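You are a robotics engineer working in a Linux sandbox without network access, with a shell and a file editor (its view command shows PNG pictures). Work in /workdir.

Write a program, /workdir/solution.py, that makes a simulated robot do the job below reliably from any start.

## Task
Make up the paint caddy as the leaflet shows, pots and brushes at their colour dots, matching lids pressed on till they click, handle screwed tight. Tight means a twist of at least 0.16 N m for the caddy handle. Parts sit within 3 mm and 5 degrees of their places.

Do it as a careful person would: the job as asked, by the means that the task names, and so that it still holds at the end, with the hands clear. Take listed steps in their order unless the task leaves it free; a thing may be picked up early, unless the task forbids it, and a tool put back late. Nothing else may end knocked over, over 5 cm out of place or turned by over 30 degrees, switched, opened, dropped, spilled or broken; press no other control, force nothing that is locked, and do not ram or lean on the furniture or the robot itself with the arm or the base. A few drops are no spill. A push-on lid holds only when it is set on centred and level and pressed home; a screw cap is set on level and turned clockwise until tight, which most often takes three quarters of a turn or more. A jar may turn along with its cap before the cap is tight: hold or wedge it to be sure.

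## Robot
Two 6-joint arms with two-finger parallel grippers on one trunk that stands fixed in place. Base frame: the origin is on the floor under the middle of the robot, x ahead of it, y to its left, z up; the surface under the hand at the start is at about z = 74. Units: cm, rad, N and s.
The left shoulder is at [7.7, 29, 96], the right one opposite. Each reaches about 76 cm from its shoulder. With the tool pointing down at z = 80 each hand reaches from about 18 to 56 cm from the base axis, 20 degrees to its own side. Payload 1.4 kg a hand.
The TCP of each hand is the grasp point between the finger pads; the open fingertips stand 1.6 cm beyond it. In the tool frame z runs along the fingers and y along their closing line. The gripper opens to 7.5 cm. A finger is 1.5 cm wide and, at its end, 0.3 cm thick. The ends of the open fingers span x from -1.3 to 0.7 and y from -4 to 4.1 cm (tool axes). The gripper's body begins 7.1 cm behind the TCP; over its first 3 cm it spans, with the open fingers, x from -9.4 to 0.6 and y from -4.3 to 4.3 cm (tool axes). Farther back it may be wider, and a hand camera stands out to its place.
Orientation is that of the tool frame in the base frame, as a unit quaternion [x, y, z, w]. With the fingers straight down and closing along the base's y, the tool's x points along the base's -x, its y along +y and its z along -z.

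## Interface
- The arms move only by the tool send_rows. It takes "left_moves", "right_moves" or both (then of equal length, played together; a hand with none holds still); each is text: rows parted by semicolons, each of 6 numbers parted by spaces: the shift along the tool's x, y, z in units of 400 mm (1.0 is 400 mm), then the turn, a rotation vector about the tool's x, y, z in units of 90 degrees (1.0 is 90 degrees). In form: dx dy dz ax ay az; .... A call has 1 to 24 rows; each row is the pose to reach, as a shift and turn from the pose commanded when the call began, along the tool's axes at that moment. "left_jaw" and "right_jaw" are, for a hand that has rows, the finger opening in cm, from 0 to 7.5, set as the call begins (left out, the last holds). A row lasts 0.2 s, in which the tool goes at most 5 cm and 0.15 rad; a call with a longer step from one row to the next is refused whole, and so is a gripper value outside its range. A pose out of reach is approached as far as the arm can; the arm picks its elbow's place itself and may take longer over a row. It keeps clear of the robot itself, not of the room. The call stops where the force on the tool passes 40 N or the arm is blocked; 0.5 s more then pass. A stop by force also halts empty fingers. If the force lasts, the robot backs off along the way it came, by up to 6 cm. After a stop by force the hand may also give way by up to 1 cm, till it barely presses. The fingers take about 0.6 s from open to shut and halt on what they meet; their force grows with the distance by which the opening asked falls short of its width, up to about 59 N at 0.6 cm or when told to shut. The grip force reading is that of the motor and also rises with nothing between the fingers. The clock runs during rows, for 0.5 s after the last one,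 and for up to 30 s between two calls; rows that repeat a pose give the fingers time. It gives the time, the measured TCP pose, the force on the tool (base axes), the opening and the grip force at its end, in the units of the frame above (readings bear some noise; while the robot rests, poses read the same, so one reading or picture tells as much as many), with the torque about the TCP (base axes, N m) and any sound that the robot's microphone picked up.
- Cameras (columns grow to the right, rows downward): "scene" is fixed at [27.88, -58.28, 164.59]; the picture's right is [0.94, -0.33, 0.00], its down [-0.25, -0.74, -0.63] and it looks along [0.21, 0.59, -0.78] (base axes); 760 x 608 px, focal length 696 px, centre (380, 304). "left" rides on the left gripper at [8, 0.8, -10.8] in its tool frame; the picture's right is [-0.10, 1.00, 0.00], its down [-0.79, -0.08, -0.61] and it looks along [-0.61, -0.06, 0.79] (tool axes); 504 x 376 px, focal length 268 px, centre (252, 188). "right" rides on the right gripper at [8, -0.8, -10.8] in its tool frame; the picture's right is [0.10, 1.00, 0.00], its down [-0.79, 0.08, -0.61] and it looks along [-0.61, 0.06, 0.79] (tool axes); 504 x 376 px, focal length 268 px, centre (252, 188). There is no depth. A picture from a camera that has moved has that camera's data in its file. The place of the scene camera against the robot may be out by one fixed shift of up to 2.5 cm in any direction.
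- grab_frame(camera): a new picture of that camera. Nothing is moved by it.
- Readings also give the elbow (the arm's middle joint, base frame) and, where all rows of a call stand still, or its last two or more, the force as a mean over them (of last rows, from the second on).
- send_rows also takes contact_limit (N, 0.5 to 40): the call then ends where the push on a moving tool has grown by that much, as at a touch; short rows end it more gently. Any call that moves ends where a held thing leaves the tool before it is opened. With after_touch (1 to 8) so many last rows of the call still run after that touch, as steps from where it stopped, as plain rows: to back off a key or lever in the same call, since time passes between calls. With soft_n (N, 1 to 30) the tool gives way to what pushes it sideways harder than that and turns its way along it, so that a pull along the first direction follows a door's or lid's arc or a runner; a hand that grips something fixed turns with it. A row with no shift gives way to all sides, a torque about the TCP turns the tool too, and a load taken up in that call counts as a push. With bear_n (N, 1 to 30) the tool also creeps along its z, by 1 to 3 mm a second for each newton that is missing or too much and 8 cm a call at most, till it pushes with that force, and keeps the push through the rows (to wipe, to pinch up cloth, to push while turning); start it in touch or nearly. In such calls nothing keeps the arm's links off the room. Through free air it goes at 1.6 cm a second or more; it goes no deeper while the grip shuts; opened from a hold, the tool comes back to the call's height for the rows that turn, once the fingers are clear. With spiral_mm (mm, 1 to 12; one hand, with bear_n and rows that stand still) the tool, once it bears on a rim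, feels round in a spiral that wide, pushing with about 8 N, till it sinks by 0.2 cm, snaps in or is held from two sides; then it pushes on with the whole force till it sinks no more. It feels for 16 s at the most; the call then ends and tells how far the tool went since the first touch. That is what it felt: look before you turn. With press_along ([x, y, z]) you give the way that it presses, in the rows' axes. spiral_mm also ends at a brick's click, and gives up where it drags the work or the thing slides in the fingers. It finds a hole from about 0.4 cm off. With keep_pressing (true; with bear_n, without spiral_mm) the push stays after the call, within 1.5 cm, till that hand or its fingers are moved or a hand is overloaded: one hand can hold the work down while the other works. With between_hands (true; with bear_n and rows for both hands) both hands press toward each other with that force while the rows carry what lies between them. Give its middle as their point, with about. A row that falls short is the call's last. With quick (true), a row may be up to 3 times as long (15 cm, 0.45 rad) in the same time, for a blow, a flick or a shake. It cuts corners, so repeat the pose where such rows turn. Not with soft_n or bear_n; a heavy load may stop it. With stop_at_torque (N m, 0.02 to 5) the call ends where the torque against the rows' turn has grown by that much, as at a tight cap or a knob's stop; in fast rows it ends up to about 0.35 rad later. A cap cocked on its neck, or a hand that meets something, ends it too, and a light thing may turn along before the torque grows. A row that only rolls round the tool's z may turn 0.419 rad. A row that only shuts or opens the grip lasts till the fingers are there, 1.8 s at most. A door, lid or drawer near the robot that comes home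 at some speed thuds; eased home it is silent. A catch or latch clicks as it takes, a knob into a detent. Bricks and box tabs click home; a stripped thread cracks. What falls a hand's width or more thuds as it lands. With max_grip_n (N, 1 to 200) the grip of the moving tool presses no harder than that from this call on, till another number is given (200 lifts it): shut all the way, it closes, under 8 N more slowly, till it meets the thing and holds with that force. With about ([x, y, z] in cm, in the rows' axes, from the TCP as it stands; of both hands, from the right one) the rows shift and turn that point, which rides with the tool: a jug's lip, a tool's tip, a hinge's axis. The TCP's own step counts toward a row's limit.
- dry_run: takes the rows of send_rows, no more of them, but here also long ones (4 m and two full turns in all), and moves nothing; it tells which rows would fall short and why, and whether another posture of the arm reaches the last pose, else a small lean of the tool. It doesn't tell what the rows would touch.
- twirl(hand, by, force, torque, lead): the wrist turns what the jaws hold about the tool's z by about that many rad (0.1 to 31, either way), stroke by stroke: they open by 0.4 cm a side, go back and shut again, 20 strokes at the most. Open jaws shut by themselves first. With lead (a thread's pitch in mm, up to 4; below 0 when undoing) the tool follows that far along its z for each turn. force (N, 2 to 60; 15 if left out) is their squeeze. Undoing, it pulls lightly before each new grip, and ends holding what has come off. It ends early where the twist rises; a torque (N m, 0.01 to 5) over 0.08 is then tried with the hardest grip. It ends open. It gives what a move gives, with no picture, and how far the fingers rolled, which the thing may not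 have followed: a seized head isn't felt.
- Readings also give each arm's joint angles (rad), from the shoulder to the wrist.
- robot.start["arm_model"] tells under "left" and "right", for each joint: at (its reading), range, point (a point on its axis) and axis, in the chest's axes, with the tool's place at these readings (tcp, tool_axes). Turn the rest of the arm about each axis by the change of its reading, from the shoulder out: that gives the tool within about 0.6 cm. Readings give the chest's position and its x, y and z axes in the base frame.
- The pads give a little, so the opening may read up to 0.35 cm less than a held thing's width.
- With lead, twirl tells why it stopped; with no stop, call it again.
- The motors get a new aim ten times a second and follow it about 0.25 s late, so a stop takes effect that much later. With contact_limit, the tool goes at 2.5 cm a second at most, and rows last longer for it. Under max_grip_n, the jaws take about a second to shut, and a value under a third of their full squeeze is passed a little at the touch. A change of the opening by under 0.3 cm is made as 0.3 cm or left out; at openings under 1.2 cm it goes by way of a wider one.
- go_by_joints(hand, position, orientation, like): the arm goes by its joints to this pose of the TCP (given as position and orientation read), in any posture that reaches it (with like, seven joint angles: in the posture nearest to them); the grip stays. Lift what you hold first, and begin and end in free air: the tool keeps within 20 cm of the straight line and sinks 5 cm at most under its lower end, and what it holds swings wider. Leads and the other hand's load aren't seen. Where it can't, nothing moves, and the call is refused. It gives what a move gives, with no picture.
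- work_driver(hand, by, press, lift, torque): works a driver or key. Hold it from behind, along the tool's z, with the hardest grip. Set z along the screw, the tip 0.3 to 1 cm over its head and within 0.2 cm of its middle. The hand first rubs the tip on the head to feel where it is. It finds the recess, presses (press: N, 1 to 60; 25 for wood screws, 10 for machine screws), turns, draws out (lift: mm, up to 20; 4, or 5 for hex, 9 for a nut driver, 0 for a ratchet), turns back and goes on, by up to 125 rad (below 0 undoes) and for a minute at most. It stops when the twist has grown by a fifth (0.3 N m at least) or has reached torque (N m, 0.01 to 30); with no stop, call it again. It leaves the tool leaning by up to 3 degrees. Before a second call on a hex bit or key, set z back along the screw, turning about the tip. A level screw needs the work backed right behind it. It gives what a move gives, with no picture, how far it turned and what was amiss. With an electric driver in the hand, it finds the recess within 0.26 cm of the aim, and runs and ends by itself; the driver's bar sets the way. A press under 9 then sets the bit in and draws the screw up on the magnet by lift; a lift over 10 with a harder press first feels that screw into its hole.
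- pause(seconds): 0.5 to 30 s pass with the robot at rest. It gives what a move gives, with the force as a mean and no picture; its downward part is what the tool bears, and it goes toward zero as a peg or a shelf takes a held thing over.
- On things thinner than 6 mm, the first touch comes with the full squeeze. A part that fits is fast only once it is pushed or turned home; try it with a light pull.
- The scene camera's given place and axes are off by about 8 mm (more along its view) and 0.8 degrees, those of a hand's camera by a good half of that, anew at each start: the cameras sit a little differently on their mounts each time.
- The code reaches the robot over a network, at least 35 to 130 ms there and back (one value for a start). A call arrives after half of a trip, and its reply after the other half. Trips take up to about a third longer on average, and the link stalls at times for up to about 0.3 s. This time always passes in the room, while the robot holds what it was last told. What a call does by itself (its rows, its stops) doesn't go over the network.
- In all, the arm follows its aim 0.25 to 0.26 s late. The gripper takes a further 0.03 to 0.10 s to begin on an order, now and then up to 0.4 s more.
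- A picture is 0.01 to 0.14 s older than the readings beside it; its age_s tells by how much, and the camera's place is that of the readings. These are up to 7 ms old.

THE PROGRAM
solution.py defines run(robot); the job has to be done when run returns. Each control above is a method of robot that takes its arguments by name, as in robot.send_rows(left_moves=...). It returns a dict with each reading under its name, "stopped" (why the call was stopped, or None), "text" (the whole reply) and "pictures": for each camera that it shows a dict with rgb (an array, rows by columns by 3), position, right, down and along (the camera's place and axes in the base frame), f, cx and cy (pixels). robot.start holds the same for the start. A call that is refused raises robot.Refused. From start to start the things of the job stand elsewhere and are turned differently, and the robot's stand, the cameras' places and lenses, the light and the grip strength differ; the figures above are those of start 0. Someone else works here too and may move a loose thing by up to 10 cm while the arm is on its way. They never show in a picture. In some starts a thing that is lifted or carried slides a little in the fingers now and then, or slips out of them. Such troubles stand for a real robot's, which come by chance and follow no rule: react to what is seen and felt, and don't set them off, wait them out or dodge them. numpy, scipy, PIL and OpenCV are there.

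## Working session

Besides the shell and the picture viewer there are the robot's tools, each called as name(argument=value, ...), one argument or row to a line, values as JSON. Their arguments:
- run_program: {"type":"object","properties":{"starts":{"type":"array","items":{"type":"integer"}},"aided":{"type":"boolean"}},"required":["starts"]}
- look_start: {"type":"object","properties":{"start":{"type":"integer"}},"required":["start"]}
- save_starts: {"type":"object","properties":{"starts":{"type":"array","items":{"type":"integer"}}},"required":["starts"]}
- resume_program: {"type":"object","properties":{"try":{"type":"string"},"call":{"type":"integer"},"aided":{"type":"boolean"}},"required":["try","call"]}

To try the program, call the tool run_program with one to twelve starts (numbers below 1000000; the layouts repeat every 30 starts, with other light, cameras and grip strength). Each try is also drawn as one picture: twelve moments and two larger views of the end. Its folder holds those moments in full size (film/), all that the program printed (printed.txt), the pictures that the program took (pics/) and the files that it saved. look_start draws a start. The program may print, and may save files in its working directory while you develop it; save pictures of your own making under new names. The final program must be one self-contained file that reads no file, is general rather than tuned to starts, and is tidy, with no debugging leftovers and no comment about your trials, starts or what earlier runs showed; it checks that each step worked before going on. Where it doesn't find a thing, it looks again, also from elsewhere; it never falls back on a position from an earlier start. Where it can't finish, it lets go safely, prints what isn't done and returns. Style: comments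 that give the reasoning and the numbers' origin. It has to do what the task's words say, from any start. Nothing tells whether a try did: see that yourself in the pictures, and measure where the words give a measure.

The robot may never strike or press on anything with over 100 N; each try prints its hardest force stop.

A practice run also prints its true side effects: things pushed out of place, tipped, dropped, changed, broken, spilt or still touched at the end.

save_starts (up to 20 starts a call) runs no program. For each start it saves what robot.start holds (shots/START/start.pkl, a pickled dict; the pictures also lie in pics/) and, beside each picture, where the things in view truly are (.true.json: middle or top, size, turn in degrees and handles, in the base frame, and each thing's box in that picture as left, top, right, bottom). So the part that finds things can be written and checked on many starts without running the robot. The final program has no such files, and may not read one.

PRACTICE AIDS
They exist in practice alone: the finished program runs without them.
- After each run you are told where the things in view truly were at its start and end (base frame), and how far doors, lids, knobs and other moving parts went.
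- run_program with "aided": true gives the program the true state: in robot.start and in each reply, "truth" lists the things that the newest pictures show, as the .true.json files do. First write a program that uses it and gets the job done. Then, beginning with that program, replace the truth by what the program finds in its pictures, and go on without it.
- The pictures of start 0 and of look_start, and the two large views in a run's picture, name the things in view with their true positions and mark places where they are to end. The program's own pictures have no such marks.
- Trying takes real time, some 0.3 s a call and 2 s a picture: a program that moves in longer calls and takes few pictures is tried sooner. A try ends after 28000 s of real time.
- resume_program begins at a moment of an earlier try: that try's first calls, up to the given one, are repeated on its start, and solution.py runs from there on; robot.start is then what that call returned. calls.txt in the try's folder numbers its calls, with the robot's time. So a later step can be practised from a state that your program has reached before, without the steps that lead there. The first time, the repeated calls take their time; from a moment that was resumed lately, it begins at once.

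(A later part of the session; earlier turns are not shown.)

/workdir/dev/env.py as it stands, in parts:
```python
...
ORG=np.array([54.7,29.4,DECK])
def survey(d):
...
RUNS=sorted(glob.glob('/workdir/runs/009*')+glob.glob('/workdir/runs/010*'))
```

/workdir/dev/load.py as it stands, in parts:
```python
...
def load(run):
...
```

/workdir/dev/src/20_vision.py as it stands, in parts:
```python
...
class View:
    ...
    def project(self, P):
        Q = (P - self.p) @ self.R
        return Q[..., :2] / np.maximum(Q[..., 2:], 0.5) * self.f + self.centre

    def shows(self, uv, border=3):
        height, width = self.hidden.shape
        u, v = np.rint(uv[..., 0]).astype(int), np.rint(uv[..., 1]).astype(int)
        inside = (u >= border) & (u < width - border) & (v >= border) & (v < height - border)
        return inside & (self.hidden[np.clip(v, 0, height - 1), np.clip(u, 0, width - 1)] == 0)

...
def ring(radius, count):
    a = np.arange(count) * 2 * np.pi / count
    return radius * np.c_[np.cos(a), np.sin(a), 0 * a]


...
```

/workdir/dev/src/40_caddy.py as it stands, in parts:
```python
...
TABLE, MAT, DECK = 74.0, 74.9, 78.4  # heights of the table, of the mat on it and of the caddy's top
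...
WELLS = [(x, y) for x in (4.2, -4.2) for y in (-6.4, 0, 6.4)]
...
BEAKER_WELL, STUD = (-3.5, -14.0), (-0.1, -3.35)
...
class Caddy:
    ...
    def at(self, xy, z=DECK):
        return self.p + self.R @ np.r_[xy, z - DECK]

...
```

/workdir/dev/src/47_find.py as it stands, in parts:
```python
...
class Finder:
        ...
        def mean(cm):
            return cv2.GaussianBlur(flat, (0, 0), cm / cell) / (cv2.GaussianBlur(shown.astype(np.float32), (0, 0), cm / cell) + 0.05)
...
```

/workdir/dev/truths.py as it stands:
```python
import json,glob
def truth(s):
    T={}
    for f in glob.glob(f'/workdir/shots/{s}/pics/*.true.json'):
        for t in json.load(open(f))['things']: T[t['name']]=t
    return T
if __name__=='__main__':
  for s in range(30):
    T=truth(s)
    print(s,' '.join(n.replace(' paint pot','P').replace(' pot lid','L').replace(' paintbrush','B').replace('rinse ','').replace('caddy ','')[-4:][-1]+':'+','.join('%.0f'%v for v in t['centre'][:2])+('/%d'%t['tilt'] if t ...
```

```bash
cd /workdir/dev && cat exp2.py exp3.py expA.py a1.py | cut -c1-220; for r in 005_start0 006_start0 007_start0; do echo == $r; head -c 3500 ../runs/$r/printed.txt; done
```

```text
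def run(robot):
    robot=Logged(robot)
    try: main(robot)
    finally: robot.save()
def main(robot):
    A={h:Arm0(robot,h,robot.start['arm_model'][h]) for h in('left','right')}
    c=robot.start['pictures']['scene']
    A['left'].joints([28,45,97],O(0,10))
    a=A['right']; a.joints([35,-30,105],O(0,40))
    for axis,gap in((1,7.5),(0,7.5),(0,3.6),(0,0),(2,7.5)):
        best=None
        for d in (50,55,60,65):
          ctr=c['position']+d*c['along']
          for sg in(1,-1):
            for ang in np.arange(0,360,10):
                e=sg*c['along']; u=np.cos(np.radians(ang))*c['right']+np.sin(np.radians(ang))*c['down']; u-=e*(u@e); u/=np.linalg.norm(u); e=e/np.linalg.norm(e)
                R=np.zeros((3,3)); R[:,axis]=e; R[:,(axis+1)%3]=u; R[:,(axis+2)%3]=np.cross(e,u)
                p=ctr+R@np.array([1,0,8]); m=a.k.margin(a.k.ik(p,R))
                if axis==2 and sg==1: continue
                if m>.1 and (best is None or m-d*.03>best[0]): best=(m-d*.03,p,R)
        print(axis,best)
        if best is None: continue
        a.joints(best[1],best[2],hold=4,jaw=gap); robot.grab_frame(camera='scene'); robot.grab_frame(camera='right')
    a.joints([35,-30,105],O(0,40))
    for h,sg in(('left',1),('right',-1)):
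        a=A[h]; a.joints([28,30*sg,84],O(0,0))
        for gap in(7.5,6,4.5,3,1.5,0):
            a.line([28,30*sg,84],O(0,0),hold=4,jaw=gap); robot.grab_frame(camera=h)
        a.joints([28,45*sg,97],O(0,10))
def run(robot):
    robot=Logged(robot)
    try: main(robot)
    finally: robot.save()
def main(robot):
    A={h:Arm0(robot,h,robot.start['arm_model'][h]) for h in('left','right')}
    A['right'].joints([28,-45,97],O(0,10))
    a=A['left']; k=a.k
    a.joints([40,12,95],O(-20,20),jaw=0)
    a.joints([56,14,86],O(-20,30),hold=2)
    q0=k.ik(*a.cmd); amp=np.radians([1.2,2.8,2.4,2.6,1.8,1.8])
    ph=np.r_[np.arange(0,1,.05),np.arange(1,-1,-.05),np.arange(-1,1,.05)]
    for t in ph: a.rows([k.fk(q0+amp*t)])
    a.joints([54.5,19,83],O(-15,30),hold=2)
    for z in list(np.arange(82.5,74,-.5))+list(np.arange(74,83,1.)):
        r=a.line([54.5,19,z],O(-15,30),hold=2); print(z,a.p,a.f,r['left_mean force'],r['stopped'])
        if r['stopped']: break
    a.joints([54.5,19,83],O(-15,30),hold=2)
    r=a.line([54.5,19,76],O(-15,30),contact_limit=4,step=1); print(r['text'])
    r=robot.send_rows(left_moves='0 0 0 0 0 0;0 0 0 0 0 0'); print(r['left_position'],r['left_force'])
    r=robot.send_rows(left_moves=';'.join(['0 0 0 0 0 0']*10),bear_n=10,press_along=[.5,0,.866]); print(r['text'])
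    r=robot.send_rows(left_moves='0 0 0 0 0 0;0 0 0 0 0 0'); print(r['left_position'],r['left_force'])
    r=robot.send_rows(left_moves='-.05 0 -.0866 0 0 0;-.05 0 -.0866 0 0 0'); print(r['left_position'],r['left_force'])
    r=robot.go_by_joints(hand='left',position=[54.5,19,86],orientation=list(Rot.from_matrix(O(-15,30)).as_quat())); print(r['text'])

LEAD=rad([[.2,1.5,1.0,1.3,.85,.9],[-.2,-1.85,-1.25,-1.4,-.85,-.9]])
class Arm1:
    def __init__(s,robot,h):
        s.robot=robot; s.h=h; s.k=Kinematics(robot.start['arm_model'][h],np.array([0,0,96.])); s.read(robot.start); s.cmd=s.q.copy(); s.lead=LEAD.copy()
    def read(s,r):
        q=s.k.angles(r[s.h+'_joint angles']); J=s.k.jacobian(q)[:3]; e=np.array(r[s.h+'_position'])-s.k.pose(q)[0]
        s.q=q+J.T@np.linalg.solve(J@J.T+np.eye(3)*400,e); s.e=e
    def send(s,path,**kw):
        rows=[]; a=s.cmd
        for b in path:
            pa,Ra=s.k.pose(a); pb,Rb=s.k.pose(b)
            n=int(max(norm(pb-pa)/4,norm(rotvec(Ra.T@Rb))/.12))+1
            rows+=[a+(b-a)*(i+1)/n for i in range(n)]; a=b
        for i in range(0,len(rows),24):
            p0,R0=s.k.pose(s.cmd); P,R=s.k.pose(np.array(rows[i:i+24]))
            t=';'.join(' '.join('%.6f'%v for v in r) for r in np.c_[(P-p0)@R0/40,rotvec(R0.T@R)/(np.pi/2)])
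            r=s.robot.send_rows(**{s.h+'_moves':t},**kw); s.cmd=rows[i:i+24][-1]; s.read(r)
    def go(s,q,n=1,hold=0):
        d=q-s.q; L=np.where(d>0,s.lead[0],s.lead[1]); q0=s.q.copy()
        s.send([q0+.7*L]+[q0+L+d*(i+1)/n for i in range(n)]+[q+L]*hold)
def run(robot):
    robot=Logged(robot); out=[]; rng=np.random.default_rng(0)
    a=Arm1(robot,'left'); b=Arm1(robot,'right')
    for p,R in (([52,14,92],aim(-20,35)),([35,35,92],aim(30,15))):
        qc=a.k.solve(np.array(p,float),R); a.go(qc,8)
        for it in range(110):
            size=rng.choice([.25,.5,1,2,4]); n=rng.choice([1,3]); hold=rng.choice([0,2])
            sg=np.where(rng.random(6)<.5+deg(qc-a.q)/12,1,-1)
            q0=a.q.copy(); c0=a.cmd.copy(); q=q0+rad(size)*sg
            a.go(q,n,hold); out.append(dict(p=p,size=size,n=n,hold=hold,sg=sg,q0=q0,c0=c0,q=a.q.copy(),want=q,cmd=a.cmd.copy(),e=a.e))
    robot.save(out=out)
import pickle,numpy as np
np.set_printoptions(precision=2,suppress=True,linewidth=200)
for run in('008_start0','008_start1'):
    L=pickle.load(open(f'../runs/{run}/log.pkl','rb')); O=L['out']; print(run,L['log'][-1]['t']-L['log'][0]['t'],np.std([o['e'] for o in O],0),np.mean([o['e'] for o in O],0))
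    for p in (52,35):
        for size in(.25,.5,1,2,4):
            S=[o for o in O if o['p'][0]==p and o['size']==size]
            e=np.degrees([(o['cmd']-o['q']) for o in S]); sg=np.array([o['sg'] for o in S])
            f=lambda s,fn:np.array([fn(e[sg[:,j]==s,j]) for j in range(6)])
            print(p,'%4s'%size,len(S),'+',f(1,np.mean),f(1,np.std),'-',f(-1,np.mean),f(-1,np.std))
== 005_start0
== 006_start0
1 (np.float64(-0.6496026134134381), array([ 45.66328604, -27.6312066 , 128.40643982]), array([[ 0.41220354,  0.20540642,  0.88763531],
       [-0.77399254,  0.59291852,  0.22222324],
       [-0.48064934, -0.77862432,  0.40338614]]))
0 (np.float64(-0.6457563373838398), array([ 45.45664489, -26.26458844, 128.10828296]), array([[ 0.20540642, -0.41216155,  0.88765481],
       [ 0.59291852,  0.77400306,  0.22218663],
       [-0.77862432,  0.48066842,  0.40336341]]))
0 (np.float64(-0.6457563373838398), array([ 45.45664489, -26.26458844, 128.10828296]), array([[ 0.20540642, -0.41216155,  0.88765481],
       [ 0.59291852,  0.77400306,  0.22218663],
       [-0.77862432,  0.48066842,  0.40336341]]))
0 (np.float64(-0.6457563373838398), array([ 45.45664489, -26.26458844, 128.10828296]), array([[ 0.20540642, -0.41216155,  0.88765481],
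       [ 0.59291852,  0.77400306,  0.22218663],
       [-0.77862432,  0.48066842,  0.40336341]]))
2 None
== 007_start0
82.5 [54.01 18.67 81.43] [ 7.1 -1.6 -0.9] [7.13, -1.79, -0.62] None
82.0 [54.22 18.62 81.48] [ 5.3 -1.  -0.5] [6.05, -1.83, -0.24] None
81.5 [54.23 18.66 81.23] [ 5.2 -2.1  0.2] [5.51, -1.43, -0.2] None
81.0 [54.33 18.6  81.09] [ 5.4 -1.2  1.2] [4.31, -1.35, 0.59] None
80.5 [54.48 18.58 81.02] [ 3.2 -0.6  1.3] [3.5, -1.14, 1.13] None
80.0 [54.67 18.54 80.98] [ 2.4 -1.3  2.6] [2.38, -0.71, 1.83] None
79.5 [54.84 18.53 80.9 ] [ 0.7 -0.3  2.9] [1.51, -0.41, 2.32] None
79.0 [54.93 18.51 80.55] [-0.2 -0.5  3.1] [0.45, -0.35, 2.68] None
78.5 [54.95 18.49 80.4 ] [ 0.5 -1.2  6.4] [0.16, -0.44, 5.44] None
78.0 [54.96 18.51 80.36] [-1.2 -0.2  7.8] [-1.27, -0.25, 7.95] None
77.5 [55.2  18.45 80.33] [-2.2 -0.2  8.1] [-1.88, -0.07, 8.17] None
77.0 [55.39 18.4  80.31] [-2.8  0.3 10.1] [-1.96, 0.19, 9.55] None
76.5 [55.56 18.39 80.24] [-3.3  0.5 11.4] [-3.69, 0.44, 11.51] None
76.0 [55.78 18.34 80.25] [-3.3  0.1 12.3] [-4.11, 0.45, 12.75] None
75.5 [56.02 18.28 80.2 ] [-4.4  0.9 15.4] [-5.48, 0.97, 15.06] None
75.0 [56.29 18.21 80.17] [-5.4  0.2 16.9] [-6.73, 1.2, 16.76] None
74.5 [56.61 18.14 80.16] [-7.7  1.4 18.9] [-6.71, 1.17, 17.95] None
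74.0 [56.94 18.07 80.13] [-7.9  1.4 19.1] [-8.26, 1.26, 19.61] None
75.0 [56.97 18.06 80.19] [-5.7  1.3 15.7] [-5.62, 1.13, 16.72] None
76.0 [56.96 18.07 80.26] [-5.5  0.1 12.5] [-5.13, 0.53, 13.85] None
77.0 [56.98 18.07 80.36] [-3.9  0.6 10.7] [-3.57, 0.31, 9.74] None
78.0 [56.93 18.08 80.44] [-0.8 -0.3  4.9] [-1.26, -0.5, 5.93] None
79.0 [56.95 18.07 80.53] [ 3.1 -0.7  0.4] [1.79, -1.01, 1.79] None
80.0 [56.4  18.17 80.6 ] [ 2.1  0.1 -0.6] [2.51, -0.87, -0.43] None
81.0 [55.48 18.42 80.6 ] [ 1.4 -0.6 -2.9] [2.04, -0.42, -1.37] None
82.0 [54.49 18.68 80.64] [ 0.2 -0.6 -3.4] [0.7, -0.32, -3.0] None
["stopped in row 6 (left hand): the force on the tool changed by as much as was asked; the commanded pose now lies on the row's line, as far along as the tool got"]
clock: 119.7
left_position: [54.8, 18.51, 80.52]
left_orientation: [0.135, 0.953, -0.041, 0.268]
left_force: [-1.1, -1.0, 1.5]
left_moment: [0.02, 0.0, 0.01]
left_finger_gap: 0.0
left_gripper_force: 45.2
left_joint angles: [0.223, 0.723, 0.0, 1.606, 0.264, 1.536, -0.047]
left_elbow: [25.0, 25.7, 115.81]
right_position: [27.62, -44.93, 96.84]
right_orientation: [-0.003, 0.997, 0.001, 0.076]
right_force: [-0.2, -0.4, -0.6]
right_moment: [0.01, -0.01, -0.02]
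right_finger_gap: 7.49
right_gripper_force: 0.0
right_joint angles: [-0.567, -0.012, 0.0, 1.866, 1.161, 1.487, -0.567]
right_elbow: [7.4, -30.9, 122.41]
left joints allow a turn about the tool's z of: [2.094, -2.094]
chest position: [-0.0, -0.01, 96.0]
chest axes: [[1.0, 0.0, 0.0001], [0.0, 1.0, 0.0], [-0.0001, 0.0, 1.0]]
stopped in row 6 (left hand): the force on the tool changed by as much as was asked; the commanded pose now lies on the row's line, as far along as the tool got
[54.81, 18.51, 80.53] [0.0, -0.3, 0.4]
clock: 123.3
left_position: [55.71, 18.28, 80.29]
left_orientation: [0.135, 0.948, -0.042, 0.286]
left_force: [-3.2, 1.2, 10.7]
left_mean force: [-1.32, 0.36, 5.6]
left_moment: [0.05, 0.22, 0.06]
left_finger_gap: 0.0
left_gripper_force: 45.1
left_joint angles: [0.223, 0.737, 0.0, 1.607, 0.211, 1.536, -0.047]
left_elbow: [25.2, 25.58, 115.6]
right_position: [27.62, -44.93, 96.84]
right_orientation: [-0.003, 0.997, 0.001, 0.076]
right_force: [-0.6, 0.5, -0.5]
right_mean force: [-0.05, 0.17, -0.1]
right_moment: [-0.03, 0.03, 0.01]
right_finger_gap: 7.49
right_gripper_force: 0.1
right_joint angl
```

```bash
cd /workdir/dev && python a1.py; cat > a2.py <<'E'
import pickle,numpy as np
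np.set_printoptions(precision=2,suppress=True,linewidth=200)
for run in('008_start0','008_start1'):
    L=pickle.load(open(f'../runs/{run}/log.pkl','rb')); O=L['out']
    # autocorrelation of trail in same direction; dependence on position
    for j in range(6):
        e=np.degrees([o['cmd'][j]-o['q'][j] for o in O]); sg=np.array([o['sg'][j] for o in O]); sz=np.array([o['size'] for o in O]); p=np.array([o['p'][0] for o in O]); q=np.degrees([o['q'][j] for o in O])
        r=e.copy()
        for P in (52,35):
            for s in (1,-1): m=(p==P)&(sg==s); r[m]-=r[m].mean()
        same=(sg[1:]==sg[:-1])
        c=[np.corrcoef(r[1:][m],r[:-1][m])[0,1] for m in (same&(sz[1:]<=.5),same&(sz[1:]>.5),~same)]
        # position dependence
        m=(p==52); d=np.abs(q[m][:,None]-q[m][None]); ss=sg[m][:,None]==sg[m][None]; iu=np.triu(np.ones_like(d),3)>0; pr=r[m][:,None]*r[m][None]/r[m].var()
        print(run,j,'sd %.2f'%r.std(),np.round(c,2),'near same %.2f opp %.2f'%(pr[(d<.3)&ss&iu].mean(),pr[(d<.3)&~ss&iu].mean()))
E
python a2.py
```

```text
008_start0 125.83175539970398 [0.02 0.03 0.03] [-0.    0.01 -0.  ]
52 0.25 24 + [0.27 1.45 0.67 1.36 0.93 0.83] [0.14 0.12 0.2  0.17 0.13 0.12] - [-0.32 -1.93 -1.35 -1.33 -0.88 -0.83] [0.12 0.09 0.16 0.14 0.14 0.09]
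52  0.5 20 + [0.35 1.41 0.84 1.41 0.94 0.89] [0.05 0.14 0.25 0.15 0.13 0.13] - [-0.37 -1.96 -1.41 -1.33 -1.1  -0.81] [0.08 0.17 0.13 0.31 0.15 0.1 ]
52    1 27 + [0.36 1.46 0.85 1.38 1.04 0.88] [0.07 0.12 0.21 0.2  0.14 0.14] - [-0.46 -1.94 -1.42 -1.55 -1.06 -0.93] [0.13 0.21 0.29 0.2  0.15 0.1 ]
52    2 19 + [0.31 1.42 0.64 1.48 0.98 0.91] [0.1  0.2  0.39 0.18 0.11 0.13] - [-0.34 -1.81 -1.4  -1.41 -1.01 -0.96] [0.1  0.33 0.26 0.25 0.21 0.12]
52    4 20 + [0.25 1.36 0.75 1.73 1.11 0.91] [0.17 0.16 0.29 0.42 0.18 0.13] - [-0.22 -1.63 -1.29 -1.46 -1.15 -1.03] [0.15 0.27 0.25 0.31 0.23 0.22]
35 0.25 24 + [0.3  1.16 0.87 1.23 0.87 0.91] [0.1  0.14 0.12 0.16 0.05 0.17] - [-0.26 -1.37 -1.33 -1.32 -0.87 -0.75] [0.15 0.16 0.15 0.13 0.11 0.13]
35  0.5 23 + [0.44 1.15 0.78 1.23 1.01 0.96] [0.14 0.13 0.2  0.17 0.15 0.11] - [-0.37 -1.28 -1.29 -1.36 -0.92 -0.85] [0.09 0.17 0.26 0.17 0.14 0.2 ]
35    1 20 + [0.5  1.07 0.93 1.27 1.09 0.99] [0.11 0.19 0.27 0.15 0.1  0.16] - [-0.38 -1.33 -1.23 -1.54 -0.9  -0.76] [0.18 0.2  0.22 0.2  0.2  0.13]
35    2 24 + [0.43 1.08 0.8  1.29 1.07 1.06] [0.16 0.18 0.25 0.24 0.13 0.1 ] - [-0.38 -1.19 -1.38 -1.42 -0.96 -0.89] [0.15 0.19 0.24 0.24 0.18 0.16]
35    4 19 + [0.39 1.14 0.7  1.44 1.09 1.11] [0.09 0.18 0.2  0.32 0.14 0.2 ] - [-0.32 -1.03 -1.3  -1.51 -0.99 -0.95] [0.12 0.32 0.47 0.28 0.21 0.14]
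008_start1 120.13283061981201 [0.02 0.03 0.03] [ 0.01 -0.   -0.  ]
52 0.25 24 + [0.27 1.46 1.06 1.21 0.95 0.73] [0.12 0.11 0.32 0.2  0.16 0.13] - [-0.31 -2.03 -1.22 -1.3  -0.89 -0.74] [0.13 0.08 0.25 0.28 0.09 0.1 ]
52  0.5 20 + [0.41 1.32 0.92 1.26 1.03 0.75] [0.06 0.15 0.39 0.18 0.12 0.1 ] - [-0.34 -2.13 -1.13 -1.4  -0.93 -0.68] [0.07 0.15 0.28 0.24 0.18 0.19]
52    1 27 + [0.34 1.35 1.07 1.28 1.15 0.76] [0.18 0.16 0.3  0.34 0.18 0.18] - [-0.26 -2.14 -1.25 -1.36 -1.   -0.78] [0.09 0.21 0.41 0.25 0.19 0.12]
52    2 19 + [0.3  1.31 0.97 1.27 1.09 0.86] [0.13 0.29 0.21 0.21 0.18 0.18] - [-0.23 -2.07 -1.03 -1.38 -1.   -0.82] [0.16 0.15 0.54 0.33 0.2  0.23]
52    4 20 + [0.29 1.45 1.02 1.44 1.23 0.91] [0.17 0.28 0.32 0.41 0.24 0.26] - [-0.17 -1.88 -1.11 -1.55 -1.09 -0.84] [0.17 0.27 0.64 0.36 0.24 0.19]
35 0.25 24 + [0.27 0.98 0.99 1.05 0.84 0.71] [0.2  0.21 0.17 0.21 0.09 0.2 ] - [-0.3  -1.49 -1.21 -1.25 -0.9  -0.75] [0.13 0.19 0.18 0.17 0.14 0.21]
35  0.5 23 + [0.31 1.11 0.9  1.23 1.02 0.76] [0.12 0.21 0.28 0.17 0.12 0.13] - [-0.37 -1.46 -1.38 -1.19 -0.95 -0.78] [0.1  0.25 0.16 0.24 0.14 0.21]
35    1 20 + [0.35 1.06 1.15 1.3  1.08 0.79] [0.16 0.19 0.24 0.28 0.15 0.18] - [-0.35 -1.39 -1.3  -1.36 -0.97 -0.75] [0.16 0.2  0.3  0.29 0.16 0.16]
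35    2 24 + [0.37 0.94 0.87 1.29 1.21 0.94] [0.13 0.21 0.24 0.2  0.13 0.22] - [-0.3  -1.35 -1.3  -1.31 -0.96 -0.82] [0.26 0.21 0.26 0.32 0.12 0.27]
35    4 19 + [0.35 1.06 0.89 1.14 1.23 0.84] [0.2  0.18 0.32 0.29 0.24 0.29] - [-0.24 -1.21 -1.07 -1.37 -1.08 -0.86] [0.24 0.16 0.28 0.27 0.18 0.23]
008_start0 0 sd 0.14 [ 0.1  -0.05 -0.05] near same 0.05 opp 0.19
008_start0 1 sd 0.21 [0.27 0.02 0.03] near same 0.07 opp 0.00
008_start0 2 sd 0.26 [-0.11  0.2   0.27] near same -0.09 opp 0.07
008_start0 3 sd 0.25 [-0.06  0.12  0.14] near same -0.12 opp -0.04
008_start0 4 sd 0.17 [-0.44 -0.   -0.15] near same -0.08 opp 0.08
008_start0 5 sd 0.16 [ 0.06 -0.08 -0.11] near same 0.15 opp 0.07
008_start1 0 sd 0.16 [0.14 0.17 0.17] near same -0.04 opp -0.03
008_start1 1 sd 0.21 [-0.06  0.25  0.01] near same -0.08 opp -0.06
008_start1 2 sd 0.33 [0.22 0.17 0.18] near same -0.02 opp 0.05
008_start1 3 sd 0.28 [0.3  0.21 0.1 ] near same -0.01 opp -0.10
008_start1 4 sd 0.19 [ 0.02  0.15 -0.24] near same -0.06 opp 0.10
008_start1 5 sd 0.20 [0.13 0.04 0.11] near same 0.02 opp -0.02
```

```bash
cd /workdir/dev && cat > t14.py <<'E'
from env import *
# close crops of handle, brush, pot, stud, rack with projected scale
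C={}
for d in RUNS:
    b,V,T=survey(d)
    for f in glob.glob(d+'/pics/*.true.json'):
        for t in json.load(open(f))['things']:
            if 'handle' in t['name']: H=t
    print(d[-11:],H['centre'],H['yaw'],H['tilt'],H['size'],H['foot_top_z'])
E
python t14.py; cat ../runs/010_start20/pics/000_scene.true.json | python -c "
import json,sys
for t in json.load(sys.stdin)['things']:
    if 'handle' in t['name']: print(t)"; ls ../runs/010_start20 ../runs/010_start20/pics | head -30
```

```text
../runs/010_start20:
calls.txt
film
film.png
log.pkl
pics
printed.txt
re.pkl
solution.py

../runs/010_start20/pics:
000_left.json
000_left.png
000_right.json
000_right.png
000_scene.json
000_scene.png
001_scene.json
001_scene.png
005_right.json
005_right.png
007_right.json
007_right.png
009_right.json
009_right.png
012_right.json
012_right.png
014_right.json
014_right.png
017_right.jsonTraceback (most recent call last):
  File "/workdir/dev/t14.py", line 9, in <module>
    print(d[-11:],H['centre'],H['yaw'],H['tilt'],H['size'],H['foot_top_z'])
                  ^
NameError: name 'H' is not defined
cat: ../runs/010_start20/pics/000_scene.true.json: No such file or directory
Traceback (most recent call last):
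  File "<string>", line 3, in <module>
    for t in json.load(sys.stdin)['things']:
             ~~~~~~~~~^^^^^^^^^^^
json.decoder.JSONDecodeError: Expecting value: line 1 column 1 (char 0)
```

```bash
cd /workdir/dev && cat > t15.py <<'E'
from env import *
C={}
for d in RUNS:
    b,V,T=survey(d)
    for f in glob.glob(d+'/pics/*.true.json'):
        for t in json.load(open(f))['things']:
            if 'handle' in t['name']: H=t
    off=T['orange brush']['centre'][1]
    W=lambda p: b.caddy.p+b.caddy.R@(np.array(p)-ORG-[0,off,0])
    pts={'handle':(W(H['centre']),6),'brush':(T['orange brush']['p']-[0,0,0],10),'stud':(b.caddy.at(STUD,DECK+.5),2.5),'pot':(T['yellow pot']['p'],3),'well':(b.caddy.at(WELLS[4]),3)}
    for v in V:
        for k,(P,r) in pts.items():
            uv=v.project(P); z=(P-v.p)@v.R[:,2]; r=r*v.f/z
            if z>0 and v.shows(uv+ring(r*.8,12)[:,:2],0).all():
                M=np.array([[r/160,0,uv[0]-r],[0,r/160,uv[1]-r]])
                C.setdefault(k,[]).append((z,cv2.warpAffine(v.rgb.astype(np.uint8),M,(320,320),flags=cv2.INTER_CUBIC|cv2.WARP_INVERSE_MAP)))
rows=[np.hstack(([x[1] for x in sorted(v,key=lambda x:x[0])]+[np.zeros((320,320,3),np.uint8)]*7)[:5]) for k,v in C.items()]
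cv2.imwrite('../v/m.png',np.vstack(rows)[...,::-1])
E
python t15.py
```

```text
Traceback (most recent call last):
  File "/workdir/dev/t15.py", line 10, in <module>
    pts={'handle':(W(H['centre']),6),'brush':(T['orange brush']['p']-[0,0,0],10),'stud':(b.caddy.at(STUD,DECK+.5),2.5),'pot':(T['yellow pot']['p'],3),'well':(b.caddy.at(WELLS[4]),3)}
                     ^
NameError: name 'H' is not defined
```

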